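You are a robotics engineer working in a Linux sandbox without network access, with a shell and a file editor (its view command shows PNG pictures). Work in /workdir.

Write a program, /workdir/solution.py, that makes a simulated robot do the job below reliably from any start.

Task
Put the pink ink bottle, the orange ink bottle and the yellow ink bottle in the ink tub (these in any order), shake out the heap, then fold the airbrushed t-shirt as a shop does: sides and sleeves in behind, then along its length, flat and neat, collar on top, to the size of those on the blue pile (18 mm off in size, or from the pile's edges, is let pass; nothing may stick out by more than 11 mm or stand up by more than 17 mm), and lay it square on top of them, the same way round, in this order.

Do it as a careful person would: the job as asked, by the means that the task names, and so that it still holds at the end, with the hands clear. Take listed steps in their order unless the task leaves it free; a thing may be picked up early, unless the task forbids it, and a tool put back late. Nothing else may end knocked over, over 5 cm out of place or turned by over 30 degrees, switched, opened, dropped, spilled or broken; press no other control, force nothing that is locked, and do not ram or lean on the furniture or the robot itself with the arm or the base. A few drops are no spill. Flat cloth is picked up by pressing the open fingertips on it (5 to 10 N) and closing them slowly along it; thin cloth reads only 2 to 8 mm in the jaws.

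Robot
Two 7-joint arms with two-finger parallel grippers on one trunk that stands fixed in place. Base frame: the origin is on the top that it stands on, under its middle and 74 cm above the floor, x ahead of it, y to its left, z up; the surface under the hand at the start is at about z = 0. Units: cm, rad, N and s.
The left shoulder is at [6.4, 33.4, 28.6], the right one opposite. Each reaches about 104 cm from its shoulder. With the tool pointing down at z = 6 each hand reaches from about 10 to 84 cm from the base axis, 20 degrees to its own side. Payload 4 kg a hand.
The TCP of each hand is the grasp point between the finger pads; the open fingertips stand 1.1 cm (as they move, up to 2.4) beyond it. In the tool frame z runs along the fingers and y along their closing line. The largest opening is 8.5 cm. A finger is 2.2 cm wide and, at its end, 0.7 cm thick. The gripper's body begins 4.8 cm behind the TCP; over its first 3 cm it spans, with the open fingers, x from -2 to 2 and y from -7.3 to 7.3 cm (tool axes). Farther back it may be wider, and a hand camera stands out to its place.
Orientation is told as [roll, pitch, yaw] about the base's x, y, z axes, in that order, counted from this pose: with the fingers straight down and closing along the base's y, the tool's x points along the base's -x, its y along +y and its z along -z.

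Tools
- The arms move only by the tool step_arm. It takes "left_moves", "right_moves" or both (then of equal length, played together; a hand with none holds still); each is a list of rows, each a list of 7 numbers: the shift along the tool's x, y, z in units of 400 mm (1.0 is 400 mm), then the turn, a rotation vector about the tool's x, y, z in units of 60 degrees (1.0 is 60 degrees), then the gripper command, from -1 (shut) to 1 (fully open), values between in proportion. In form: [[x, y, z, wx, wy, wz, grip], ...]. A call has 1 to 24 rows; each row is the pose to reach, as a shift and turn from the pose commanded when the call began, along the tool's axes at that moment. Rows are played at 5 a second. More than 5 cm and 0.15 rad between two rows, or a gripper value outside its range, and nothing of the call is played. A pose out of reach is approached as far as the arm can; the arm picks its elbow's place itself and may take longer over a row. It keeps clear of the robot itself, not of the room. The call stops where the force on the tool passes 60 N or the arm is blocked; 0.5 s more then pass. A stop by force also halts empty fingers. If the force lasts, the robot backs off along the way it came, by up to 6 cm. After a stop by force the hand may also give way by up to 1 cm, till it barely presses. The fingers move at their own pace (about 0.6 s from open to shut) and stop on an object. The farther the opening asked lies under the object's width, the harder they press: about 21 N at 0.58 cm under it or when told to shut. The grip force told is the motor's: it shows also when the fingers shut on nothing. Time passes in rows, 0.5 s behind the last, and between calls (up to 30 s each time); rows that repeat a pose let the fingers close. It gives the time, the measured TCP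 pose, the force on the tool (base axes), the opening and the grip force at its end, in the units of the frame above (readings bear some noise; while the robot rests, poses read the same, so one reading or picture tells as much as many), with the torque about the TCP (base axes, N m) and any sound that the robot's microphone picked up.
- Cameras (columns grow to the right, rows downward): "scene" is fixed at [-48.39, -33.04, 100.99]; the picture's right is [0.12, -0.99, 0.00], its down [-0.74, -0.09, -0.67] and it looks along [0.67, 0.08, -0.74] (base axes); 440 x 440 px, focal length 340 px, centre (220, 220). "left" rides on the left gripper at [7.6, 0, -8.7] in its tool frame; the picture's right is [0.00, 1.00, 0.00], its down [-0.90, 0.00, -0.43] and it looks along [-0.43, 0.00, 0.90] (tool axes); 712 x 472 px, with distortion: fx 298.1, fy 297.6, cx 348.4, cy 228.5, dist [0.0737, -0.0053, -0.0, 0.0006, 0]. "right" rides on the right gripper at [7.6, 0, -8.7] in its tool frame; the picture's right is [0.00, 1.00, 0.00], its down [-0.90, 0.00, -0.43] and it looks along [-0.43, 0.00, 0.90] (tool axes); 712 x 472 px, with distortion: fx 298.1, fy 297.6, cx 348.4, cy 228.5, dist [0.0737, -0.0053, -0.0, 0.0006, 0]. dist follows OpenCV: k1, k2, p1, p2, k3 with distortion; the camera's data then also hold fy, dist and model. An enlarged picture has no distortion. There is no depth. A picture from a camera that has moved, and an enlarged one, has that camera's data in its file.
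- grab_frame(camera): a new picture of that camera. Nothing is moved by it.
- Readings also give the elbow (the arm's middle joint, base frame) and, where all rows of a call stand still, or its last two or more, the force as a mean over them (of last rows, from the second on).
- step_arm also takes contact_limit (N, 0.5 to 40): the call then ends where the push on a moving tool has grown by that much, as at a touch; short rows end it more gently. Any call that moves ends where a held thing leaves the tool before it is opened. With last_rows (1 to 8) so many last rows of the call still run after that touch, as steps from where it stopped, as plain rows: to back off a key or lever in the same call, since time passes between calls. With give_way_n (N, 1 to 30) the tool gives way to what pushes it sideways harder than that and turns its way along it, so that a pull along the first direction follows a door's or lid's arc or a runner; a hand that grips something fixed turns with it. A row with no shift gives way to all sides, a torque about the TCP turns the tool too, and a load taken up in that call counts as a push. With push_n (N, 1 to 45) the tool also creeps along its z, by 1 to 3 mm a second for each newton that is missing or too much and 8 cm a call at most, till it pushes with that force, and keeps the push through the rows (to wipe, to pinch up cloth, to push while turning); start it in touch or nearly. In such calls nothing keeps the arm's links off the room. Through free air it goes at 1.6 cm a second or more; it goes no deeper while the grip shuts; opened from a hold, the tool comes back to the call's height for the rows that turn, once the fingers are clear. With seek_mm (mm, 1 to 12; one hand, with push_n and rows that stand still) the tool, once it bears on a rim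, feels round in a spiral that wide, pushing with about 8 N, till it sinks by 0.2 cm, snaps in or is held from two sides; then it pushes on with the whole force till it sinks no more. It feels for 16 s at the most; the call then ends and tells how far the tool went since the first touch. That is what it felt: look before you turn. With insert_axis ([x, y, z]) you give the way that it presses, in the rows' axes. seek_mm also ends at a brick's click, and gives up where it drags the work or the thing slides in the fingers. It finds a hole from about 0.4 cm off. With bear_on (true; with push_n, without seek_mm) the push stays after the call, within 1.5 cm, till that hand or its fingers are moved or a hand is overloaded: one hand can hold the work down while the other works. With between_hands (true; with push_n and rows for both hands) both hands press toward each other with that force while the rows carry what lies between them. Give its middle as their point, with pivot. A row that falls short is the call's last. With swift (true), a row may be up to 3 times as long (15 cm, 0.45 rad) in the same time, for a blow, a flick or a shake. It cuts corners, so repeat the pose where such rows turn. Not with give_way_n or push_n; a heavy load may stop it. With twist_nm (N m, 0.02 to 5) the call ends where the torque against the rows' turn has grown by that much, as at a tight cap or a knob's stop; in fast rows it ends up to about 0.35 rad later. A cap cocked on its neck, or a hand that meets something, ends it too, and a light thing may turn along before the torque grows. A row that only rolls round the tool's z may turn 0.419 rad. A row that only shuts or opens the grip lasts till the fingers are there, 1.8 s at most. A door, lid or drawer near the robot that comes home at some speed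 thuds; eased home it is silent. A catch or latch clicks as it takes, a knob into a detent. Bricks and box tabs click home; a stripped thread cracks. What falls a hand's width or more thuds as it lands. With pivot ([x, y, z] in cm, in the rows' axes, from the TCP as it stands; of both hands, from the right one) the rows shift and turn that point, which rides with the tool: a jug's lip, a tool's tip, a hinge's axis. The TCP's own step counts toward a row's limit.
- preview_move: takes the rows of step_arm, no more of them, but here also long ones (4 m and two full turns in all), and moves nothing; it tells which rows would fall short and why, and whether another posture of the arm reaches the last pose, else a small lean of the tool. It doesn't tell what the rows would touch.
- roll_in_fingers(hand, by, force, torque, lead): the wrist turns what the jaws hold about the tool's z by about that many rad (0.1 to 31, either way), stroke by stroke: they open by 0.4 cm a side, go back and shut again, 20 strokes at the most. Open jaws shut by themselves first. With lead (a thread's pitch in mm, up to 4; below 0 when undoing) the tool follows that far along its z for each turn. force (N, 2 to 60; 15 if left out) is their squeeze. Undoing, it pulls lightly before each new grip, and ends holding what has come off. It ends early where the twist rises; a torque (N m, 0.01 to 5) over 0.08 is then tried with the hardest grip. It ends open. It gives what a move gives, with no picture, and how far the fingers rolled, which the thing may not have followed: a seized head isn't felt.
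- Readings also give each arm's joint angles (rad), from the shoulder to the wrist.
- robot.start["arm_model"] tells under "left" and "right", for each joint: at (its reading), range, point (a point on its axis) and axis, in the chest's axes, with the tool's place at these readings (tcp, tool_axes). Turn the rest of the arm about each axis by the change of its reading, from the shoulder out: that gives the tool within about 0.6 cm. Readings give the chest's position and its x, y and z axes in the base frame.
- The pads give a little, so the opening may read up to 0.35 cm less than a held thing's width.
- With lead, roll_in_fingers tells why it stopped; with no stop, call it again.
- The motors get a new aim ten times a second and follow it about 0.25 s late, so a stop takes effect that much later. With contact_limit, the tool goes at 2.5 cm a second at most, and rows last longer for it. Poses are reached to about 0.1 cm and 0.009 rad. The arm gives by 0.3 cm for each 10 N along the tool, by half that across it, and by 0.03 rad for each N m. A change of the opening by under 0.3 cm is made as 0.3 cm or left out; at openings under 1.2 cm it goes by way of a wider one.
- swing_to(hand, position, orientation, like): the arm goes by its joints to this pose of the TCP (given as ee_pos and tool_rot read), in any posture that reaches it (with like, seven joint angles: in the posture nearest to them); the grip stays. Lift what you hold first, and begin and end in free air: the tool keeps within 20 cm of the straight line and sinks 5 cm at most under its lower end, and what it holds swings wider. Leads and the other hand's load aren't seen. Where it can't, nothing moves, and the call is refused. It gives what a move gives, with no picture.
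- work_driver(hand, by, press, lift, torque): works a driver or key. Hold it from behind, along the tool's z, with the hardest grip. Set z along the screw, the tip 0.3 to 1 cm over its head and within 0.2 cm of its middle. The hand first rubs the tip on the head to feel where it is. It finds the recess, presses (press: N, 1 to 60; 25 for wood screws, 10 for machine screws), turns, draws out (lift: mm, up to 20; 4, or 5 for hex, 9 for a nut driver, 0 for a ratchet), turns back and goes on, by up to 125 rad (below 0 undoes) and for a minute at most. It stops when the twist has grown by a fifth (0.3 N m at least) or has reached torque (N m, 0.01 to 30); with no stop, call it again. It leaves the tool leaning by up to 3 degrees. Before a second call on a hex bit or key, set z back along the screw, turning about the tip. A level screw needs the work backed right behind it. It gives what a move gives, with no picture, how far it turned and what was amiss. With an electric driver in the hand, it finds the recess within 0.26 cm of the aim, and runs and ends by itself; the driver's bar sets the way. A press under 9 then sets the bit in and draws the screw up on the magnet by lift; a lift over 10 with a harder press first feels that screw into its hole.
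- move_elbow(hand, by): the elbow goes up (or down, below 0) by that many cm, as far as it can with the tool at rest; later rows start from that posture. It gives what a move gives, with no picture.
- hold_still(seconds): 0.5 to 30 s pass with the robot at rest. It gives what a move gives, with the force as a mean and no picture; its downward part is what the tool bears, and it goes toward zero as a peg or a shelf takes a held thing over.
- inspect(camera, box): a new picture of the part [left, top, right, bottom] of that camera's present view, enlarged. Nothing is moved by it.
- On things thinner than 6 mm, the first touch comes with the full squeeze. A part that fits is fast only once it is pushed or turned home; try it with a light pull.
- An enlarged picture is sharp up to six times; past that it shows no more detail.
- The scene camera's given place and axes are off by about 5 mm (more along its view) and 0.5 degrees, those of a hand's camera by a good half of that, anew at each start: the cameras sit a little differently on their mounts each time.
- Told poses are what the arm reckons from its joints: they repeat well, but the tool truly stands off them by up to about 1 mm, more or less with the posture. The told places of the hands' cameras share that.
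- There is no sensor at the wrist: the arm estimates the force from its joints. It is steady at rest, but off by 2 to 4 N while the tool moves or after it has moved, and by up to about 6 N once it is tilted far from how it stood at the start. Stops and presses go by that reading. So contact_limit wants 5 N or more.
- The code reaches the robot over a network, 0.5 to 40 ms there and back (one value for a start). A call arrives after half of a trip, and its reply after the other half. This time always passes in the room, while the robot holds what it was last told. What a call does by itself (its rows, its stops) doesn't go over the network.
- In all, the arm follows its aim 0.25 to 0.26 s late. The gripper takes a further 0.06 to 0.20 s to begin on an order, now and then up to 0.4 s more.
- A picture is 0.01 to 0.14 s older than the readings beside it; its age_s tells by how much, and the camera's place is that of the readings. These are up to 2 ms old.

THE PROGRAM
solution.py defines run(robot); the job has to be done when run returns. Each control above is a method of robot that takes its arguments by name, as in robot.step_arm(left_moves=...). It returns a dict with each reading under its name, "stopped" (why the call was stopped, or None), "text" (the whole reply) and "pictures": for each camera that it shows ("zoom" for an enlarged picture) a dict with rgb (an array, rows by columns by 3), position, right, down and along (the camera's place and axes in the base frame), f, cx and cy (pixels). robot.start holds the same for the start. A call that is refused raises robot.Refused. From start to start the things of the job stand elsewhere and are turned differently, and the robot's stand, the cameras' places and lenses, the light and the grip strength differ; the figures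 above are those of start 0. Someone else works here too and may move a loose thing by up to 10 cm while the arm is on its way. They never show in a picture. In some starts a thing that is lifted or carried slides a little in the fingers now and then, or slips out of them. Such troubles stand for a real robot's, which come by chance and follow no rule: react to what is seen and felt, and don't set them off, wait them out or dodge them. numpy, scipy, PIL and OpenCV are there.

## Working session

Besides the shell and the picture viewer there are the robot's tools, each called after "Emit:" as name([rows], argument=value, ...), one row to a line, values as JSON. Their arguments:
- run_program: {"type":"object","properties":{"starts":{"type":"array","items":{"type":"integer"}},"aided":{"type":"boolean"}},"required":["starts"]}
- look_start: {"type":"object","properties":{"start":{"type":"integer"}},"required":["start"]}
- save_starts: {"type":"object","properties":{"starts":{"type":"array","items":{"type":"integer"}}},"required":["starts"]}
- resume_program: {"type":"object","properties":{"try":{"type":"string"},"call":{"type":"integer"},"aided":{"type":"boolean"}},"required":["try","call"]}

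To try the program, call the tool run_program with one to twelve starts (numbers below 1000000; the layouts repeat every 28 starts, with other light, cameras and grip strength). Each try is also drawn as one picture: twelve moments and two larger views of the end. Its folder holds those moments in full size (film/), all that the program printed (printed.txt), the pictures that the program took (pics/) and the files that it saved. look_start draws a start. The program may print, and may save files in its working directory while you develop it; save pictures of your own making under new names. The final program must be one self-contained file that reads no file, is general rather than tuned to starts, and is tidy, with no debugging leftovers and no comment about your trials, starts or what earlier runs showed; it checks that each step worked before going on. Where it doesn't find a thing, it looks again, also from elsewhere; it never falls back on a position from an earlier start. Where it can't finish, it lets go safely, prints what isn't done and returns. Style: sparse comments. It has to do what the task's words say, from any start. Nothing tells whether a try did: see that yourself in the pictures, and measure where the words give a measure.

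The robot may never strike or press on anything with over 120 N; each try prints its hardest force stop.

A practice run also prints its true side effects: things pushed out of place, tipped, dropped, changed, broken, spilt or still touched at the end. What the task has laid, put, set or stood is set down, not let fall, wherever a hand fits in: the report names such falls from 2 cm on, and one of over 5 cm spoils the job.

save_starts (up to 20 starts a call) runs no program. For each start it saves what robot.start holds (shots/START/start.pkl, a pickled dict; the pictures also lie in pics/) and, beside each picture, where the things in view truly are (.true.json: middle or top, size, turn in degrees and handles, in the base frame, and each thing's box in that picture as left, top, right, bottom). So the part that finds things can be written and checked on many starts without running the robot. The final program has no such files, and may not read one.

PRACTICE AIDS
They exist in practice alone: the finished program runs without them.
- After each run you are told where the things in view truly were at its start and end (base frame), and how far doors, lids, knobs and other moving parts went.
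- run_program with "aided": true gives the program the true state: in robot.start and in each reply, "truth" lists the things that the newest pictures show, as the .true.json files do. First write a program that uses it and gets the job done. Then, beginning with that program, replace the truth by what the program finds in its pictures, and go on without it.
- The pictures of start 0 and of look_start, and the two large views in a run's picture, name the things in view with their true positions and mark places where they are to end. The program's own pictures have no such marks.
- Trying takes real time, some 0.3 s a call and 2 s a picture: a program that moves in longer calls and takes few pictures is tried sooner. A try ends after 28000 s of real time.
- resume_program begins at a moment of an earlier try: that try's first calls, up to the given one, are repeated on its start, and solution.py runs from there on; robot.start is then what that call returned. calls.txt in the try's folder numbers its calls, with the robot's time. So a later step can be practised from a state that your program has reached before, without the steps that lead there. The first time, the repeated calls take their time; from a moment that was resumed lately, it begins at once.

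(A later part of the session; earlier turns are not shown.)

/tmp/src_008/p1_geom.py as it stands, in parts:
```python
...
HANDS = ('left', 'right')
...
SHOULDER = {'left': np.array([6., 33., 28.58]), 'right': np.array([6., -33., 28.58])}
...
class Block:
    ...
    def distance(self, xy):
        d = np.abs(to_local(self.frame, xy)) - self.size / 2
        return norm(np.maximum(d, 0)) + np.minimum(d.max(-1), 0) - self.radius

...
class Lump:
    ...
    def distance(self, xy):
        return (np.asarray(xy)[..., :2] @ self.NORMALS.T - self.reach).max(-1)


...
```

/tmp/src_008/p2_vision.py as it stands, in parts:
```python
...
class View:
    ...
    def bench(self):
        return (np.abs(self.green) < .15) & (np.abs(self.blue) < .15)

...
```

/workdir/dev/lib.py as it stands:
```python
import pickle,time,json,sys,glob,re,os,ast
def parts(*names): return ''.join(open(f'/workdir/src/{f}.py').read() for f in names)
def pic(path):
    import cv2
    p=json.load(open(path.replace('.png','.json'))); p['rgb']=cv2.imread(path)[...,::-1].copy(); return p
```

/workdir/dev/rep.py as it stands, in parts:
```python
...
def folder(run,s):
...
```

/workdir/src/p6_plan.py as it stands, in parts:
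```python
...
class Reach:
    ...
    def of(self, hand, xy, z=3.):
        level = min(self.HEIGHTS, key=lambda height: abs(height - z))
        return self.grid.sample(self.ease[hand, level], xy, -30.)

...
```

```bash
cd /workdir; cat src/p7*.py
```

```text
# ---------------------------------------------------------------- handling the shirt

LONGEST_CHORD = 55.
LINE = np.array([[x, side * y, give] for x, y, give in ((2, 3, 0), (-12, 7, 0), (-25, 10, 1), (-38, 11, 1), (-50, 9, 1), (-56, 3, 2))
                 for side in (-1, 0, 1)], float)
V = dict(opening=4., fold_opening=4., sweep=1.5, direct=False, press=.25, open=100, steps=3, hold_y=8., inset=2.8, hem=-1.5, collar=.5)
LAYER = .17


def lay_frame(a, b):
    """The frame of a lay that holds these two points of the pattern's left half, in the pattern's frame."""
    return np.array([*(a + b) / 2, angle(a - b) - np.pi / 2])


def footprint_of(frame):
    """The part of the pattern that trails behind such a frame; the far sleeve may lie less freely."""
    points = np.vstack([PATTERN.outline[::6], HALF_SHIRT, HALF_SHIRT * [1, -1], product([10, 25, 40], [-8, 0, 8])])
    local = to_local(frame, points)
    return np.column_stack([np.minimum(local[:, 0], 1.), local[:, 1], np.where(points[:, 1] < -18, 4., 0.)])


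class Folder:
    """Shakes the shirt out, folds it and lays it on the pile."""

    def __init__(self, rig):
        self.rig, self.room = rig, rig.room
        heap = self.room.things.pop('heap')
        self.reach = Reach(self.room)
        self.rng = np.random.default_rng()
        self.pile_hand = max(HANDS, key=lambda hand: self.reach.of(hand, self.room.things['pile'].corners()).min())
        self.width = self.room.things['pile'].size[1] + .4
        self.extra_press = 0.
        self.look(heap.xy + 17 * heading(np.arange(12) * np.pi / 6))

    def look(self, near):
        self.shirt = see_shirt(self.rig, np.asarray(near))
        self.match = self.shirt.match()

    def approach(self, starts):
        """Brings the hands over their pinches."""
        rig = self.rig
        hovers = {hand: changed(s, (0, 0, 9)) for hand, s in starts.items()}
        for i, hand in enumerate([*starts, *starts]):
            if np.abs(rig.aim[hand] - hovers[hand]).max() > .6:
                rig.travel(hand, hovers[hand], gap=-.4 if i else 1.)
                rig.settle(hand)
        if max(np.abs(rig.aim[hand] - hovers[hand]).max() for hand in starts) > 1:
            raise Failed('the arms are in each other\'s way')

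    def still_there(self, hand):
        """Whether the hand's camera shows the shirt as it was last seen."""
        grid = Grid([self.rig.aim[hand][:2]], 8, .4)
        view = self.rig.view(hand)
        view.hiders = np.vstack([view.hiders, [[*changed(self.rig.aim[hand], (0, 0, z))[:3], 3.5] for z in (0, 3)]])
        mosaic = Mosaic(grid, [view], 1., [thing for name, thing in self.room.things.items() if thing.height < 12])
        depth = self.shirt.depth(grid.xy)
        clear = mosaic.seen & (np.abs(depth) > 1.5) & (self.room.bench.distance(grid.xy) < -1)
        wrong = clear & np.where(depth > 0, mosaic(View.bench) > .5, mosaic(View.shirt_blue) > .7)
        return grid.area(wrong) < 10

    def pinch(self, starts, toward=(0., 0.), feel=False):
        """Presses the fingertips on the cloth and closes them along it; the finger on the side 'toward' stays put."""
        rig, press = self.rig, V['press'] + self.extra_press
        opening = next(iter(starts.values()))[6]
        above = {hand: changed(s, (0, 0, 1.2 if feel else .6)) for hand, s in starts.items()}
        if rig.play(rig.script(*starts).to(above, 3.5)):
            raise Failed('something is in the way of the fingers')
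        if feel:
            rig.play(rig.script(*starts).wait(4), push_n=7)
            starts = {hand: changed(s, z=max(s[2], rig.aim[hand][2] - .15)) for hand, s in starts.items()}
        script = rig.script(*starts).to({hand: changed(s, (0, 0, -press)) for hand, s in starts.items()}, .5).wait(1)
        for gap in [*np.linspace(opening, 1.5, V['steps'])[1:], 0.]:
            shift = (*np.multiply(toward, (opening - gap) / 2), tip_length(gap) - tip_length(opening) - press)
            script.to({hand: changed(s, shift, opening=gap) for hand, s in starts.items()})
        rig.play(script.wait(2))
        rig.play(rig.script(*starts).by((0, 0, 1.5)))
        if min(rig.width(hand) for hand in starts) < .12:
            self.extra_press = min(self.extra_press + .15, .45)
            raise Failed('the pinch missed')
        self.extra_press = 0.

    def release(self, hands, onward=(0., 0.)):
        """Opens the hands; with a direction, the rear finger stays put and then strokes the crease over."""
        script = self.rig.script(*hands)
        for _ in range(2):
            script.to({hand: changed(s, np.multiply(onward, 1.1), opening=s[6] + 2.2) for hand, s in script.last.items()})
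        script.wait(1).by((*np.multiply(onward, V['sweep']), .3), step=.8)
        self.rig.play(script.by((0, 0, 4)).by((0, 0, 4.5), opening=OPEN))

    def stretch(self, lay, span):
        """Draws the hands apart till the cloth between them is taut, to that span at the most."""
        rig = self.rig
        now = {hand: rig.aim[hand] for hand in lay.starts}
        least = norm(np.subtract(*now.values())[:2])
        for width in np.arange(span, least + 1, -2.):
            wide = spread_to(now, width)
            if min(rig.margin(subdivide(keys)).min() for keys in
                   ({hand: [now[hand], wide[hand]] for hand in now}, lay.descent_keys(self.room, wide))) > -.3:
                if rig.play(rig.script(*now).to(wide, .5), contact_limit=V.get('taut', 5.)):
                    taut = {hand: rig.aim[hand] for hand in now}
                    rig.play(rig.script(*now).to(spread_to(taut, norm(np.subtract(*taut.values())[:2]) - 1.)))
                return

    def shake(self, hands):
        script = self.rig.script(*hands)
        for _ in range(2):
            script.by((0, 0, -9), step=14).wait(1).by((0, 0, 9), step=14).wait(1)
        if self.rig.margin(script, alone=len(hands) == 1).min() > -.3:
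            self.rig.play(script, swift=True)

    def clear_way(self, lay):
        """Takes an idle arm out of the way of a lay and of the cloth that hangs in it."""
        if len(lay.starts) == 1:
            (hand, rows), = lay.rows.items()
            cloth = np.concatenate([changed(rows[::3], (0, 0, -share * lay.drop))[:, :3] for share in (.3, .6, .9)])
            self.rig.make_room(OTHER[hand], rows, cloth)
            if self.rig.margin(lay.rows).min() < -.5:
                raise Failed('the arms are in each other\'s way')

    def take(self, lay, feel=False):
        self.approach(lay.starts)
        self.clear_way(lay)
        if not self.still_there(next(iter(lay.starts))):
            raise Failed('the shirt has been moved')
        self.pinch(lay.starts, feel=feel)

    def lay_down(self, lay, shake=True, span=None, crease=False):
        rig, hands = self.rig, list(lay.starts)
        rig.glide(rig.script(*hands).to({hand: keys[1:] for hand, keys in lay.carry.items()}))
        if span:
            self.stretch(lay, span)
        if shake:
            self.shake(hands)
        self.hanging()
        keys = lay.descent_keys(self.room, {hand: rig.aim[hand] for hand in hands})
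        rig.glide(rig.script(*hands).to({hand: k[1:] for hand, k in keys.items()}))
        self.release(hands, heading(lay.frame[2]) * crease)

    def hanging(self):
        pass

    def plan_line(self, holds, drop=58.):
        return plan_lay(self.rig, self.reach, holds, drop, LINE * [drop / 58, 1, 1], later=[([[0, 0], [8 - drop, 0]], 0, 2, HANDS)])

    def recover(self):
        """After a mishap: lays down what is still held, frees the hands and finds the shirt again."""
        rig = self.rig
        holding = [hand for hand in HANDS if rig.aim[hand][6] < 1 and rig.width(hand) > .12]
        near = [self.shirt.outline[::6]] + [rig.aim[hand][:2] + 15 * heading(np.arange(6)) for hand in HANDS if rig.aim[hand][6] < 1]
        for hand in HANDS:
            if hand not in holding and rig.aim[hand][6] < OPEN:
                rig.let_go(hand)
        if len(holding) == 1 and rig.aim[holding[0]][2] > 12:
            try:
                lay = self.plan_line([(0., {holding[0]: rig.aim[holding[0]]})])
                self.clear_way(lay)
                self.lay_down(lay, shake=False)
                near, holding = [to_world(lay.frame, LINE[:, :2])], []
            except Failed:
                pass
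        if len(holding) == 2:
            rig.play(rig.script(*HANDS).by(z=min(rig.aim['left'][2], rig.aim['right'][2], 12.)))
        for hand in holding:
            rig.let_go(hand)
        self.look(np.vstack(near))

    # ---- shaking out

    def corner_holds(self, tips, inset=2.):
        points = [point + inset * inward for point, inward, _ in tips]
        if min(self.room.free(point) for point in points) < .5:
            return []
        return grips(self.room, points, [angle(inward) + np.pi / 2 for _, inward, _ in tips], .8, V['opening'])

    def line_lay(self, tips):
        """Hangs the shirt from one corner and draws it out in a line."""
        for tip in tips:
            try:
                lay = self.plan_line(self.corner_holds([tip]), 58. if self.shirt.area > 400 else 52.)
            except Failed:
                continue
            self.take(lay, feel=self.shirt.area < 520)
            self.note('line', tip[0], self.rig.width(*lay.starts))
            self.lay_down(lay)
            self.look(to_world(lay.frame, LINE[:, :2] * 1.1))
            return [lay.frame[:2]]
        raise Failed('no corner of the shirt can be taken')

    def plan_chord(self, tips):
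        slack = norm(tips[0][0] - tips[1][0]) - 3
        span = min(slack + 6, LONGEST_CHORD)
        drop, half = 38. if span > 48 else 46., span / 2 + 2
        footprint = np.array([[x, side * y, give] for x, y, give in ((1, half, 0), (1, half / 2, 0), (-.3 * drop, .8 * half, 1), (-.6 * drop, 17, 1), (-.9 * drop, 9, 3))
                              for side in (-1, 0, 1)])
        later = [([[0, side * half], [-32, -side * 6]], 0, 2, HANDS) for side in (-1, 1)]
        lay = plan_lay(self.rig, self.reach, self.corner_holds(tips), drop, footprint, span, (1, -1), later)
        return lay, footprint, min(slack + 16, LONGEST_CHORD)

    def corner_at(self, point, within):
        """The corner of the outline that stands for a corner of the pattern."""
        place = to_world(self.match.frame, point)
        tip = min(self.shirt.tips(), key=lambda tip: norm(tip[0] - place) + 15 * tip[2])
        if norm(tip[0] - place) > within:
            raise Failed('that corner does not show')
        return tip

    def plan_side(self, side, by_shoulder):
        """A lay by the hem corner and the shoulder or sleeve of one side, that ends with the print up."""
        match = self.match
        tips, a = [self.corner_at(HEM_CORNER * [1, side], 12.)], HEM_CORNER + [1.4, -1.4]
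        if by_shoulder:
            b, inward = SHOULDER_SEAM + [-2., -.6], heading(match.frame[2] - side * 2.85)
            edge = self.shirt.edge(to_world(match.frame, SHOULDER_SEAM * [1, side]) + 4 * inward, -inward, 7.)
            if edge is None or match.near([46, 11 * side], 5) < .5:
                raise Failed('that shoulder does not show')
            tips.append((edge, inward, .5))
        else:
            b = SLEEVE_TIP + [-.2, -2.]
            tips.append(self.corner_at(SLEEVE_TIP * [1, side], 11.))
        frame = lay_frame(a, b)
        footprint = footprint_of(frame)
        later = [(to_local(frame, self.fold_line(-1)), np.pi / 2 - frame[2], .25, HANDS)]
        lay = plan_lay(self.rig, self.reach, self.corner_holds(tips), -footprint[:, 0].min(), footprint, norm(a - b),
                       (side if match.print_seen > 2 else -side,), later)
        lay.score += 5 * sum(match.near(point * [1, side], 7) for point in (HEM_CORNER, b)) + 8 * by_shoulder
        return lay, footprint, norm(a - b) + .5

    def best_of(self, plan, choices):
        options = []
        for choice in choices:
            try:
                options.append(plan(*choice))
            except Failed as trouble:
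                self.note('unplanned', plan.__name__, trouble)
        return max(options, key=lambda option: option[0].score, default=None)

    def two_hand_lay(self, lay, footprint, span):
        """Returns where the hands let go."""
        self.note('lay', lay.score, lay.frame, lay.way[0], lay.drop, span, lay.starts)
        self.take(lay)
        self.lay_down(lay, span=span)
        ends = [self.rig.aim[hand][:2].copy() for hand in lay.starts]
        self.look(to_world(lay.frame, np.vstack([footprint[:, :2], footprint[:, :2] * [1, -1]]) * 1.05 + [2, 0]))
        return ends

    def is_open(self):
        return self.match.score > V['open'] and self.match.print_seen > 70 and self.shirt.area > .85 * PATTERN.area

    def next_lay(self, held, history):
        """The two-handed lay that opens the shirt further, if there is one; held is where the hands last let go."""
        tips = self.shirt.tips()
        near = [min(tips, key=lambda tip: norm(tip[0] - end) + 15 * tip[2]) for end in held]
        if self.match.score > 56 and history[-4:] != ['side'] * 4:
            plan = self.best_of(self.plan_side, itertools.product((1, -1), (True, False)))
            if plan:
                return 'side', plan
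        pairs = []
        if len(held) == 2 and self.shirt.area > 650 and history[-3:] != ['chord'] * 3:
            across = perp(unit(held[0] - held[1]))
            apex = max(tips, key=lambda tip: abs((tip[0] - held[0]) @ across) - 20 * tip[2])
            if abs((apex[0] - held[0]) @ across) > 16:
                pairs = [[tip, apex] for tip in near[::-1] if norm(tip[0] - apex[0]) > 24]
        if len(held) == 1 and (V['direct'] or history[-2:] == ['line'] * 2):
            far = max(tips, key=lambda tip: norm(tip[0] - held[0]) - 25 * tip[2])
            pairs = [[near[0], far]] if norm(far[0] - near[0][0]) > 43 else []
        for pair in pairs:
            plan = self.best_of(self.plan_chord, [[pair]])
            if plan:
                return 'chord', plan
        return 'line', None

    def unfold_step(self, held, history):
        kind, plan = self.next_lay(held, history)
        if plan:
            return kind, self.two_hand_lay(*plan)
        tips = self.shirt.tips()
        if len(held) == 1:
            tips.sort(key=lambda tip: 25 * tip[2] - norm(tip[0] - held[0]))
        else:
            tips.sort(key=lambda tip: tip[2] + .2 * self.rng.random())
        return kind, self.line_lay(tips)

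    def shake_out(self, again=False):
        held, history = [], []
        while not self.is_open() or again and not history:
            self.tick()
            try:
                kind, held = self.unfold_step(held, history)
                history.append(kind)
                self.note('did', kind)
            except Failed as trouble:
                self.note('trouble', trouble)
                self.recover()
                held = held if 'missed' in str(trouble) else []

    # ---- folding

    def fold_line(self, side):
        y = side * (self.width / 2 + .2)
        return np.array([[2., y], [43.6, y]])

    def fold_holds(self, line):
        """Holds on the two ends of a line, each just inside the shirt's edge."""
        along = unit(line[1] - line[0])
        ends = [self.shirt.edge(point - 5 * way, way, 12) for point, way in zip(line, (-along, along))]
        if ends[0] is None or ends[1] is None:
            raise Failed('the shirt is out of shape')
        points = [ends[0] + 2. * along, ends[1] - 2.4 * along]
        self.note('fold points', points)
        return grips(self.room, points, [angle(along) + np.pi / 2] * 2, .2, V['fold_opening'])

    def plan_first_fold(self, side):
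        line, far = self.fold_line(1), self.fold_line(-1)
        frame = lay_frame(*line)
        footprint = footprint_of(frame)
        later = [(to_local(frame, far), 0., .2, HANDS), (to_local(frame, far + [0, 15]), 0., 2, HANDS)]
        holds = self.fold_holds(to_world(self.match.frame, self.fold_line(side)))
        span = norm(np.subtract(*holds[0][1].values())[:2]) if holds else 0.
        lay = plan_lay(self.rig, self.reach, holds, 38., footprint, span, (side,), later)
        lay.score += 8 * sum(self.match.near(point * [1, side], 9) for point in (HEM_CORNER, SHOULDER_SEAM, SLEEVE_TIP))
        return lay, footprint, span

    def first_fold(self):
        """Lifts the shirt by one fold line and lays it again, with that side and sleeve under it."""
        plan = self.best_of(self.plan_first_fold, [[1], [-1]])
        if not plan:
            raise Failed('the shirt cannot be folded where it lies')
        lay, footprint, span = plan
        self.note('fold1', lay.score, lay.frame, lay.way[0], span, lay.starts)
        self.take(lay)
        self.lay_down(lay, shake=V.get('shake1', False), span=V.get('span1') and span + V['span1'], crease=True)
        self.look(to_world(lay.frame, np.vstack([footprint[:, :2], footprint[:, :2] * [1, -1]]) * 1.05 + [3, 0]))
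        if self.match.score < 70 or self.match.print_seen < 70:
            raise Failed('the first fold went wrong')
        return 1 if perp(heading(self.match.frame[2])) @ heading(lay.frame[2]) > 0 else -1

    def edge_line(self, frame, side, length):
        """The straight line y = a x + b, in the frame, along the shirt's long edge on that side."""
        edge = [self.shirt.edge(to_world(frame, [x, 0.]), side * perp(heading(frame[2])), 20) for x in np.arange(3, length - 5, 1.)]
        edge = [point for point in edge if point is not None]
        if len(edge) < 8:
            raise Failed('the shirt is out of shape')
        return np.polyfit(*to_local(frame, edge).T, 1)

    def second_fold(self, folded):
        """Lifts the other fold line in over the shirt, and tucks its side and sleeve under on the way back."""
        rig, frame = self.rig, self.match.frame
        slope, offset = self.edge_line(frame, folded, 48.)
        line = to_world(frame, [[x, slope * x + offset - folded * (self.width + .4)] for x in (2., 43.6)])
        inward = folded * perp(unit(line[1] - line[0]))
        rest = V['fold_opening'] / 2
        path = [(rest, 4), (rest + 1.5, 7), (8, 12.5), (16, 18.5), *V.get('down', [(11.5, 15.5), (7, 10.5), (rest + 1.5, 5)]), (rest + .3 - V.get('over', 0), 3.)]
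        options = []
        for score, starts in self.fold_holds(line):
            keys = {hand: [s] + [changed(s, step * inward, z, 0.) for step, z in path] for hand, s in starts.items()}
            keys = with_leans(self.room, keys, (0, 1, -1))
            options.append((score + 2 * min(rig.margin(subdivide(keys)).min() - 2, 0), starts, keys))
        if not options:
            raise Failed('the second fold is out of reach')
        score, starts, keys = max(options, key=lambda option: option[0])
        self.note('fold2', score, slope, offset, starts)
        self.approach(starts)
        self.pinch(starts, inward)
        rig.glide(rig.script(*starts).to({hand: k[1:5] for hand, k in keys.items()}, 3.))
        self.hanging()
        rig.glide(rig.script(*starts).to({hand: k[5:] for hand, k in keys.items()}, 2.))
        self.release(starts, -inward)
        self.look(to_world(frame, product([-3, 25, 53], [-14, 14])))
        return self.measure(frame, 48.)

    def measure(self, frame, length):
        """The folded shirt that lies about along the frame's x, as a block that points to its collar."""
        sides = np.array([self.edge_line(frame, side, length) for side in (1, -1)])
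        slope, offset = sides.mean(0)
        frame = np.array([*to_world(frame, [0, offset]), frame[2] + np.arctan(slope)])
        local = to_local(frame, self.shirt.outline)
        inner = local[np.abs(local[:, 1]) < 8, 0]
        foot, collar = np.median(inner[inner < length / 2]), np.percentile(inner[inner > length / 2], 85)
        block = Block([*to_world(frame, [(foot + collar) / 2, 0]), frame[2]], [collar - foot, (sides[0] - sides[1]) @ [length / 2, 1]], 3.)
        self.note('measured', block.frame, block.size, 'taper', (sides[0] - sides[1])[0] * length, 'out', block.distance(self.shirt.outline).max())
        return block

    def look_at_pile(self):
        pile = self.room.things['pile']
        return self.rig.look(at_height(to_world(pile.frame, 15 * product([-1, 0, 1], [-1, 0, 1])), 3.), [self.pile_hand])

    def see_pile(self):
        for _ in range(2):
            old = self.room.things['pile']
            pile, match = find_pile([self.look_at_pile()], old.xy)
            self.room.things['pile'] = pile
            if match > .5 and norm(pile.xy - old.xy) < 3:
                return pile
        raise Failed('the pile is not in sight')

    def shoulder_holds(self, strip, hands=HANDS):
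        """Holds on both shoulders of the strip, the one at +y first, and how far they are from its hem."""
        along, points = heading(strip.frame[2]), []
        for side in (1, -1):
            edge = self.shirt.edge(to_world(strip.frame, [strip.size[0] / 2 - 9, side * V['hold_y']]), along, 12)
            if edge is None:
                raise Failed('the shirt is out of shape')
            points.append(edge - V['inset'] * along)
        holds = grips(self.room, points, [strip.frame[2]] * 2, .15, V['fold_opening'], hands, LAYER)
        return holds, to_local(strip.frame, points)[:, 0].mean() + strip.size[0] / 2

    def plan_last_fold(self, strip, pile):
        """A lay by the shoulders: the lower half goes face down on the pile, the collar half back over it."""
        holds, drop = self.shoulder_holds(strip)
        hem, fold = pile.size[0] / 2 + V['hem'], -pile.size[0] / 2
        end, rest = pile.size[0] / 2 + V['collar'] - strip.size[0] + drop, drop - hem + fold
        way = np.array([[hem + 1, drop + 3], [hem, drop], [fold, rest], [fold + 2, rest - .5], [end - 5, 8.], [end - 1.2, 4.8], [end, 4.2]])
        way[:, 1] += pile.height - .2
        options = []
        for score, starts in holds:
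            ends = {hand: to_world(pile.frame, [0, side * V['hold_y']]) for hand, side in zip(starts, (1, -1))}
            lay = Lay(starts, pile.frame, turn_between(starts, ends), drop, way)
            lay.score = score + lay.work_out(self.rig)
            options.append(lay)
        if not options or max(lay.score for lay in options) < -40:
            raise Failed('the shirt cannot be brought to the pile')
        return max(options, key=lambda lay: lay.score)

    def last_fold(self, lay):
        self.note('last', lay.score, lay.frame, lay.turn, lay.drop, lay.starts)
        self.take(lay)
        self.lay_down(lay, shake=False, crease=True)
```

```bash
cd /workdir; cat dev/fake.py dev/rep.py dev/t_z.py; cat dev/xlog.py | head -60; ls runs; ls runs/012* runs/012*/* | head -60
```

```text
"""kinematic stand-in for catching Python errors"""
import pickle, json, sys, os, numpy as np, time
from scipy.spatial.transform import Rotation
class Refused(Exception): pass
class Fake:
    Refused = Refused
    def __init__(s, k):
        s.start = pickle.load(open(f'/workdir/shots/{k}/start.pkl', 'rb'))
        T = {}
        for c in ('scene', 'left', 'right'):
            for x in json.load(open(f'/workdir/shots/{k}/pics/000_{c}.true.json'))['things']: T[x['name']] = x
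        s.start['truth'] = list(T.values())
        s.r = {a: b for a, b in s.start.items() if a != 'pictures'}; s.r['stopped'] = None
    def axes(s, h): return Rotation.from_euler('xyz', s.r[h + '_tool_rot']).as_matrix() * [-1, 1, -1]
    def step_arm(s, **a):
        for h in ('left', 'right'):
            if h + '_moves' in a:
                m = np.array(a[h + '_moves']); assert 1 <= len(m) <= 24
                k = 3 if a.get('swift') else 1
                R = Rotation.from_rotvec(np.vstack([[0, 0, 0], m[:, 3:6] * np.pi / 3]))
                d = np.linalg.norm(np.diff(np.vstack([[0, 0, 0], m[:, :3] * 40]), axis=0), axis=1).max(); t = (R[:-1].inv() * R[1:]).magnitude().max()
                if d > 5 * k or t > .15 * k: raise Refused(f'row too long {d} {t}')
                A = s.axes(h)
                s.r[h + '_ee_pos'] = (np.array(s.r[h + '_ee_pos']) + A @ m[-1, :3] * 40).round(2).tolist()
                s.r[h + '_tool_rot'] = Rotation.from_matrix(A @ R[-1].as_matrix() * [-1, 1, -1]).as_euler('xyz').tolist()
                s.r[h + '_width'] = max(round((m[-1, 6] + 1) * 4.25, 2), .4); n = len(m)
        s.r['t'] += .2 * n + .5
        return dict(s.r)
    def swing_to(s, hand, position, orientation, like=None):
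        s.r[hand+"_ee_pos"]=position; s.r[hand+"_tool_rot"]=orientation; return dict(s.r)
    def hold_still(s, seconds): s.r['t'] += seconds; return dict(s.r)
    def grab_frame(s, camera): return dict(s.r, pictures={camera: s.start['pictures'][camera]})
    def inspect(s, camera, box): return dict(s.r, pictures={'zoom': s.start['pictures'][camera]})
if __name__ == '__main__':
    k = int(sys.argv[1]); d = f'/tmp/fake_start{k}'; os.makedirs(d, exist_ok=True); os.chdir(d)
    if os.path.exists('log.txt'): os.remove('log.txt')
    g = {}; exec(compile(open('/workdir/solution.py').read(), 'solution.py', 'exec'), g); g['run'](Fake(k))
"""replay of logged looks"""
import sys; sys.path.insert(0,'/workdir/dev')
from lib import *
exec(parts(*sorted(f[:-3] for f in os.listdir('/workdir/src') if f.endswith('.py')))); exec(open('/workdir/dev/off.py').read())
np.set_printoptions(precision=1,suppress=True,linewidth=200)
def shirt_of(d):
    g=Grid(d['outline'],20,.3); m=cv2.fillPoly(np.zeros(g.xy.shape[:2],np.uint8),[np.round((d['outline']-g.origin)/g.cell)[:,::-1].astype(np.int32)],1)>0
    sh=Shirt.__new__(Shirt); Shape.__init__(sh,g,m); sp=product(*(np.arange(a,b,2.) for a,b in zip(sh.outline.min(0),sh.outline.max(0)))); sh.samples=sp[sh.depth(sp)>0]; sh.printed=d['printed']; return sh
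def looks(run,s):
    for f in sorted(glob.glob(f'/workdir/runs/{run}_start{s}/x[0-9]*.pkl')):
        d=pickle.load(open(f,'rb')); d['name']=f'{s}.{int(os.path.basename(f)[1:3])}'; d['png']=f.replace('.pkl','_look.png'); yield d
def folder(run,s):
    class R: start=pickle.load(open(f'/workdir/shots/{s%28}/start.pkl','rb'))
    rig=Rig(R); d=pickle.load(open(f'/workdir/runs/{run}_start{s}/room.pkl' if run else f'/workdir/rooms/{s}.pkl','rb')); T={}
    for k,v in d.items():
        o=(Block if 'frame' in v else Lump).__new__(Block if 'frame' in v else Lump); o.__dict__.update(v); T[k]=o
    b=T.pop('bench'); side=np.sign(to_local(b.frame,T['heap'].xy)[1]); rig.room=room=Room(b,[side]); room.things.update(T)
    for i,k in zip(INKS,TUB_SPOTS): room.things[i]=standing(to_world(room.things['tub'].frame,k))
    heap=room.things['heap'].xy; l=heading(b.frame[2]); l=l*np.sign((heap-b.xy)@l); n=perp(heading(b.frame[2]))*side; o=b.xy+l*b.size[0]/2+n*b.size[1]/2
    rig.W=lambda a,bb:o-a*l-bb*n; rig.tab=lambda p:np.stack([(o-np.asarray(p)[...,:2])@l,(o-np.asarray(p)[...,:2])@n],-1); rig.l=l
    Folder.look=lambda s,n:None; Folder.note=lambda s,*a:None
    return rig,Folder(rig)
def overlay(d,m=None,marks=(),text='',cell=240):
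    im=cv2.imread(d['png'])[...,::-1].copy(); c=(d['outline'].max(0)+d['outline'].min(0))/2; n=im.shape[0]
    im=cv2.medianBlur(im,5)
    def dot(p,col,r=0): i=n-1-((np.array(p[:2])-c+36)/.3).round().astype(int); cv2.circle(im,(int(i[1]),int(i[0])),r,col,-1)
    if m is not None:
        for p,f in zip(to_world(m.frame,PATTERN.outline),m.fits): dot(p,(0,255,0) if f>.5 else (255,255,255),int(f>.5))
    t=d['truth']
    if t:
        for k,p in enumerate(t['own_corners']+[t['neck']]): dot(p,[(0,0,0),(0,0,0),(255,255,0),(255,255,0),(255,0,255)][k],2)
    for p in marks: dot(p,(255,0,0),4)
    im[:15]=0; cv2.putText(im,d['name']+' '+text,(2,11),0,.4,(255,255,0),1); return im
import sys; sys.path.insert(0,'/workdir/dev')
from rep import *
Z=np.array([[11,53],[11,50],[-1,38],[-12,26],[-2,16],[7,8.]])
def zmargin(rig,f,frame,half=8.):
    room=rig.room; near=f.pile_hand; far=OTHER[near]; y=perp(heading(frame[2])); sg=np.sign(y@(SHOULDER[far][:2]-frame[:2]))
    best=(-99,None)
    for flipf,flipn in ((1,-1),(-1,-1),(-1,1)):
        keys={}
        for hand,s,fl in ((far,sg,flipf),(near,-sg,flipn)):
            xy=to_world(frame,np.column_stack([Z[:,0],np.full(len(Z),s*half)])); az=azimuth(hand,xy.mean(0))
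            keys[hand]=state(xy,Z[:,1],az+wrap(angle(fl*sg*y)-az),opening=0.)
        keys=with_leans(room,keys,())
        keys[far]=fit_leans(room,far,keys[far],(),posture(near,keys[near])[1])[0]
        m=rig.margin(keys).min(); lean=max(norm(k[-1,4:6]) for k in keys.values())
        sc=min(m,3)-5*max(lean-.3,0)
        if sc>best[0]: best=(sc,m,lean,flipf,flipn)
    return best
for s in map(int,sys.argv[1:]):
    rig,f=folder(None,s); room=rig.room; pile=room.things.pop('pile'); a0,b0=rig.tab(pile.xy)
    print('==',s,'pile',rig.tab(pile.xy),'near',rig.tab(SHOULDER[f.pile_hand]),'far',rig.tab(SHOULDER[OTHER[f.pile_hand]]))
    for b in range(18,70,8):
        row=''
        for a in range(18,76,6):
            P=Block([*rig.W(a,b),pile.frame[2]],pile.size,4.3); pts=resampled(P.corners(),2.)
            if room.free(pts).min()<0: row+='      .     '; continue
            sc,m,lean,ff,fn=zmargin(rig,f,P.frame); row+=f'{max(m,-9):4.0f}/{lean:3.1f}{"o" if ff>0 else "i"}{"o" if fn<0 else "i"}  '
        print(f'b{b:3d} ',row,flush=True)

import time, json, pickle, traceback, sys
T0 = time.time()
LOGF = None
def say(*a):
    global LOGF
    if LOGF is None: LOGF = open('log.txt', 'a')
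    np.set_printoptions(precision=2, suppress=True, linewidth=200)
    print(*a, file=LOGF, flush=True)
_call = Rig.call
NCALL = [0]
def _logged(self, tool, **a):
    r = _call(self, tool, **a); NCALL[0] += 1; l = self.reading
    n = max([len(v) for k, v in a.items() if k.endswith('_moves')] + [0])
    o = {k: v for k, v in a.items() if not k.endswith('_moves') and k not in ('like', 'orientation', 'position')}
    hs = [h for h in HANDS if h + '_moves' in a or a.get('hand') == h]
    say(f"[{NCALL[0]} t={l['t']:.1f} R={time.time()-T0:.0f}] {tool[:4]} {n or ''} {o or ''}", *[f"|{h[0]} {l[h+'_ee_pos']} F{l[h+'_force']} w{l[h+'_width']}" for h in hs], ('STOP ' + r['stopped'][:110]) if r.get('stopped') else '')
    tx = r.get('text', '')
    if any(w in tx for w in ('short', 'sound', 'thud', 'reach')): say('   TEXT', ' | '.join(x for x in tx.split('\n') if any(w in x for w in ('short', 'sound', 'thud', 'reach')))[:300])
    return r
Rig.call = _logged
def truth(rig, name):
    return [t for t in rig.reading.get('truth', []) if t['name'] == name]
def dump(name, obj):
    pickle.dump(obj, open(name + '.pkl', 'wb'))
003_start0
004_start0
004_start1
004_start10
004_start13
004_start14
004_start17
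004_start2
004_start20
004_start3
004_start5
004_start7
004_start9
005_start0
005_start1
005_start13
005_start14
005_start17
005_start2
005_start20
005_start24
005_start3
005_start4
005_start5
005_start8
006_start1
006_start5
006_start8
007_start0
007_start1
007_start13
007_start14
007_start17
007_start2
007_start20
007_start24
007_start3
007_start4
007_start5
007_start8
008_start0
008_start1
008_start13
008_start14
008_start17
008_start2
008_start20
008_start24
008_start3
008_start4
008_start5
008_start8
009_start10
009_start11
009_start12
009_start15
009_start16
009_start18
009_start19
009_start21
009_start22
009_start6
009_start7
009_start9
010_start6
011_start12
012_start24
runs/012_start24/calls.txt
runs/012_start24/film.png
runs/012_start24/log.txt
runs/012_start24/printed.txt
runs/012_start24/solution.py
runs/012_start24/v02.pkl
runs/012_start24/v03.pkl
runs/012_start24/v05.pkl
runs/012_start24/v06.pkl
runs/012_start24/x01.pkl
runs/012_start24/x01_look.png
runs/012_start24/x02_f2.png
runs/012_start24/x03_pile.png
runs/012_start24/x04_hang.png
runs/012_start24/x05_end.png
runs/012_start24/x06_all.png
runs/012_start24/x07_side.png

runs/012_start24:
calls.txt
film
film.png
log.txt
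pics
printed.txt
solution.py
v02.pkl
v03.pkl
v05.pkl
v06.pkl
x01.pkl
x01_look.png
x02_f2.png
x03_pile.png
x04_hang.png
x05_end.png
x06_all.png
x07_side.png

runs/012_start24/film:
00_0s.png
01_34s.png
02_66s.png
03_90s.png
04_117s.png
05_152s.png
06_205s.png
07_257s.png
08_328s.png
09_415s.png
10_495s.png
11_546s.png

runs/012_start24/pics:
243_scene.json
243_scene.png
245_left.json
245_left.png
246_scene.json
246_scene.png
```

```bash
cd /workdir; cat > dev/t_map.py <<'E'
import sys; sys.path.insert(0,'/workdir/dev')
from rep import *
ims=[]
for s in map(int,sys.argv[2:]):
    rig,f=folder(None,s); room=rig.room
    A,B=np.meshgrid(np.arange(-4,168,.4),np.arange(-4,84,.4)); xy=rig.W(A[...,None],B[...,None])
    im=np.full(A.shape+(3,),40,np.uint8); im[room.bench.distance(xy)<0]=(90,90,90)
    el,er=[f.reach.of(h,xy) for h in HANDS]; e=np.minimum(el,er)
    for lv,c in ((0,(60,110,60)),(3,(60,150,60)),(5.5,(70,200,70))): im[(e>lv)&(room.bench.distance(xy)<0)]=c
    for n,t in room.things.items(): im[t.distance(xy)<0]=(220,80,80) if n not in ('pile','mast',*HANDS) else (80,120,230) if n=='pile' else (240,240,240)
    for h in HANDS:
        p=(rig.tab(SHOULDER[h])+4)/.4; cv2.putText(im,h[0],(int(p[0])-4,int(p[1])+5),0,.5,(0,0,0),2)
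    cv2.putText(im,str(s),(2,14),0,.5,(255,255,0),1); ims.append(im)
while len(ims)%3: ims.append(0*ims[0])
cv2.imwrite(sys.argv[1],np.vstack([np.hstack(ims[i:i+3]) for i in range(0,len(ims),3)])[...,::-1])
E
python3 dev/t_map.py /tmp/map.png 0 1 4 5 8 17 3 10 13 20 21 22 2 24 14
```

```text
(no output)
```

View /tmp/map.png

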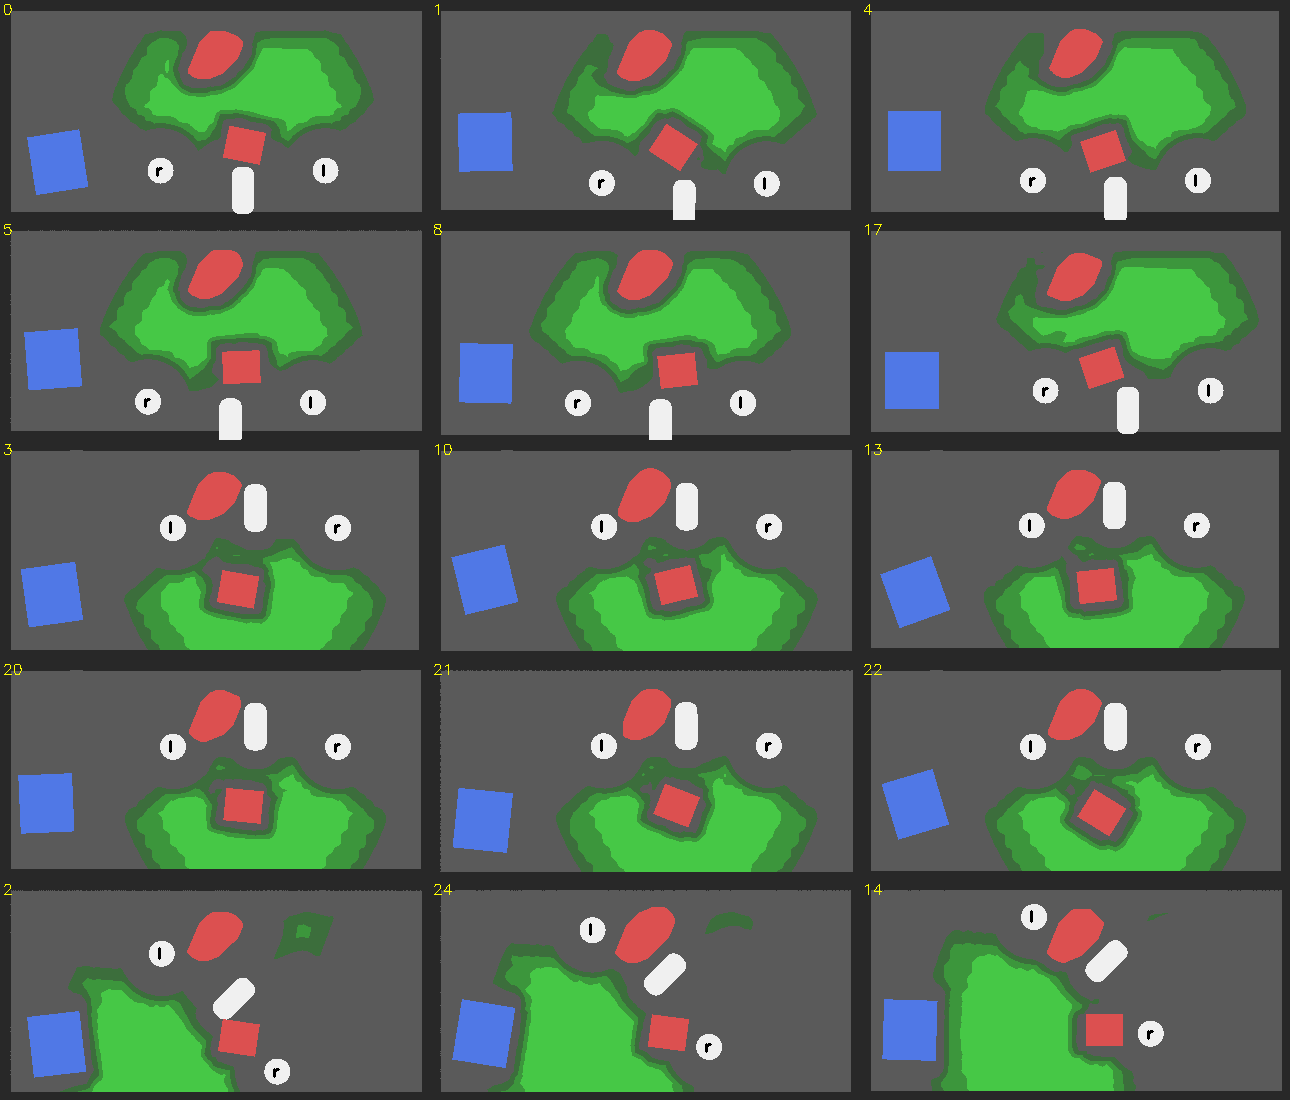

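View /workdir/runs/012_start24/x02_f2.png

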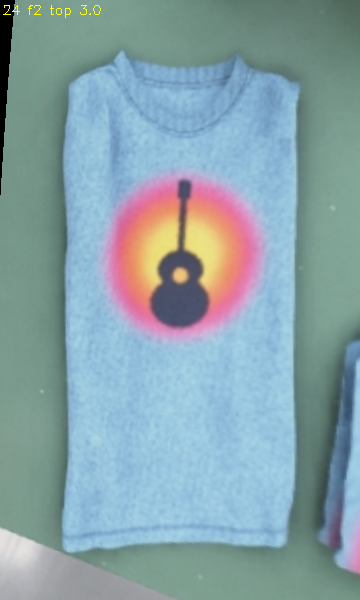

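```bash
cd /workdir; python3 -c "
import cv2,numpy as np
a=[cv2.imread('runs/012_start24/'+n) for n in ('x04_hang.png','x05_end.png','x07_side.png')]
a=[cv2.resize(i,(int(i.shape[1]*520/i.shape[0]),520)) for i in a]; cv2.imwrite('/tmp/a.png',np.hstack(a))"; cut -c1-230 runs/012_start24/log.txt | tail -42; which gcc g++ cc clang; nproc
```

```text
[1 t=495.1 R=1946] step 1  |l [37.32, 19.66, 49.96] F[-0.1, 2.2, 0.2] w8.5 
[2 t=495.1 R=1948] grab  {'camera': 'left'} 
[3 t=495.1 R=1948] grab  {'camera': 'scene'} 
## LOOK 1 call 3 area 1117 score 59 print 111 frame [67.   12.8   2.72] {'own_corners': [[60.7, -0.3, 0.2], [64.8, 14.5, 0.8], [27.6, 20.6, 0.1], [30.9, 21.4, 1.6]], 'neck': [20.4, 26.1, 0.2], 'lies_open': 0.59, 'top_z': 3.0, 'siz
## R=1949 measured [42.24 17.46 -3.55] [48.47 23.4 ] taper 0.46784240150093725 out 0.5784876092980262
[4 t=499.4 R=1954] step 8  |l [56.95, 43.14, 37.92] F[1.4, 1.9, 1.1] w8.5 
[5 t=499.4 R=1956] grab  {'camera': 'left'} 
[6 t=499.4 R=1958] grab  {'camera': 'left'} 
## R=1959 last 1.3062671764347562 [66.38 34.86  2.51] -0.19845249032447443 44.82067579492618 {'right': array([20.03, 18.34,  2.39,  1.01, -0.  , -0.  ,  4.  ]), 'left': array([27.08, 33.59,  2.56,  1.01, -0.2 , -0.32,  4.  ])}
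[7 t=504.9 R=1966] step 13  |r [20.09, 18.27, 11.18] F[0.6, -1.8, 0.9] w4.0 
[8 t=508.1 R=1970] step 13  |l [36.43, 36.61, 19.89] F[1.8, 3.3, 1.2] w5.4 
[9 t=510.7 R=1973] swin  {'hand': 'left'} |l [36.48, 36.67, 19.87] F[-0.1, 1.5, 2.3] w5.4 
[10 t=512.6 R=1975] step 6  |l [27.02, 33.55, 11.6] F[0.5, 1.5, 1.8] w4.0 
[11 t=512.6 R=1977] grab  {'camera': 'right'} 
[12 t=513.8 R=1980] step 3  |l [27.01, 33.63, 3.14] F[1.4, 2.2, 2.9] w4.0 |r [19.97, 18.29, 2.92] F[0.8, -2.9, 0.5] w4.03 
[13 t=517.7 R=2013] step 8  |l [27.23, 33.59, 2.92] F[3.0, 1.3, 14.7] w0.65 |r [20.18, 18.48, 2.82] F[2.5, -1.0, 8.4] w0.36 
[14 t=518.5 R=2021] step 1  |l [27.08, 33.61, 4.02] F[0.1, 1.8, 1.0] w0.58 |r [20.0, 18.34, 3.79] F[1.2, 0.7, -0.4] w0.32 
[15 t=520.4 R=2037] step 6  |l [27.76, 33.87, 30.88] F[1.2, 2.1, 0.8] w0.58 |r [20.76, 18.59, 30.87] F[1.0, -1.7, -0.2] w0.32 
[16 t=521.6 R=2044] step 3  |l [29.9, 34.73, 44.21] F[0.5, 1.8, 0.4] w0.5 |r [22.72, 19.59, 44.28] F[0.6, -1.8, -0.2] w0.32 
[17 t=522.8 R=2056] swin  {'hand': 'left'} |l [29.89, 34.75, 44.25] F[1.4, 2.0, -0.5] w0.5 
[18 t=526.2 R=2103] step 10  |l [62.18, 48.2, 52.98] F[0.0, -1.3, 0.1] w0.5 |r [52.36, 34.62, 52.96] F[1.6, -3.5, 0.9] w0.32 
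[19 t=526.2 R=2105] grab  {'camera': 'scene'} 
[20 t=526.2 R=2106] insp  {'camera': 'scene', 'box': [262, 150, 439, 340]} 
[21 t=531.5 R=2169] step 19  |l [64.45, 46.53, 8.38] F[-0.7, 0.0, 3.0] w0.5 |r [54.4, 33.16, 8.18] F[2.1, -3.7, 2.1] w0.29 
[22 t=534.0 R=2184] step 7  |l [61.48, 48.73, 17.15] F[-0.8, 0.7, 0.5] w8.53 |r [51.45, 35.33, 17.04] F[0.8, -2.3, 0.2] w8.53 
[23 t=536.5 R=2187] step 5  |r [38.91, 18.17, 25.94] F[1.9, -3.5, 1.1] w8.53 
[24 t=538.6 R=2189] step 7  |l [58.05, 32.9, 38.13] F[-0.8, 0.8, -0.4] w8.53 
[25 t=538.6 R=2191] grab  {'camera': 'left'} 
## PLACED 25 top 9.5 corners [ -7.81  14.55  -9.46 -14.03  11.72 -10.81   8.67   9.63] own [  7.98   8.38   6.17 -13.38  -1.75  -3.56  -6.56  13.36   8.23  -0.11] [4.3, 1.2, 5.7, 0.8, 6.4] 4.8 [([66.2, 34.1, 3.1], 56.0), ([64.5, 3
[26 t=542.4 R=2194] step 11  |l [65.82, 20.99, 50.09] F[-0.6, 0.2, -0.1] w8.53 
[27 t=542.4 R=2196] grab  {'camera': 'left'} 
[28 t=545.0 R=2199] step 9  |l [48.17, 41.68, 50.09] F[-0.6, 1.1, -2.3] w8.53 
[29 t=545.0 R=2200] grab  {'camera': 'left'} 
[30 t=545.0 R=2202] grab  {'camera': 'scene'} 
[31 t=545.0 R=2203] insp  {'camera': 'scene', 'box': [275, 289, 385, 399]} 
2which: no gcc in (/usr/local/sbin:/usr/local/bin:/usr/sbin:/usr/bin:/sbin:/bin)
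which: no g++ in (/usr/local/sbin:/usr/local/bin:/usr/sbin:/usr/bin:/sbin:/bin)
which: no cc in (/usr/local/sbin:/usr/local/bin:/usr/sbin:/usr/bin:/sbin:/bin)
which: no clang in (/usr/local/sbin:/usr/local/bin:/usr/sbin:/usr/bin:/sbin:/bin)
```

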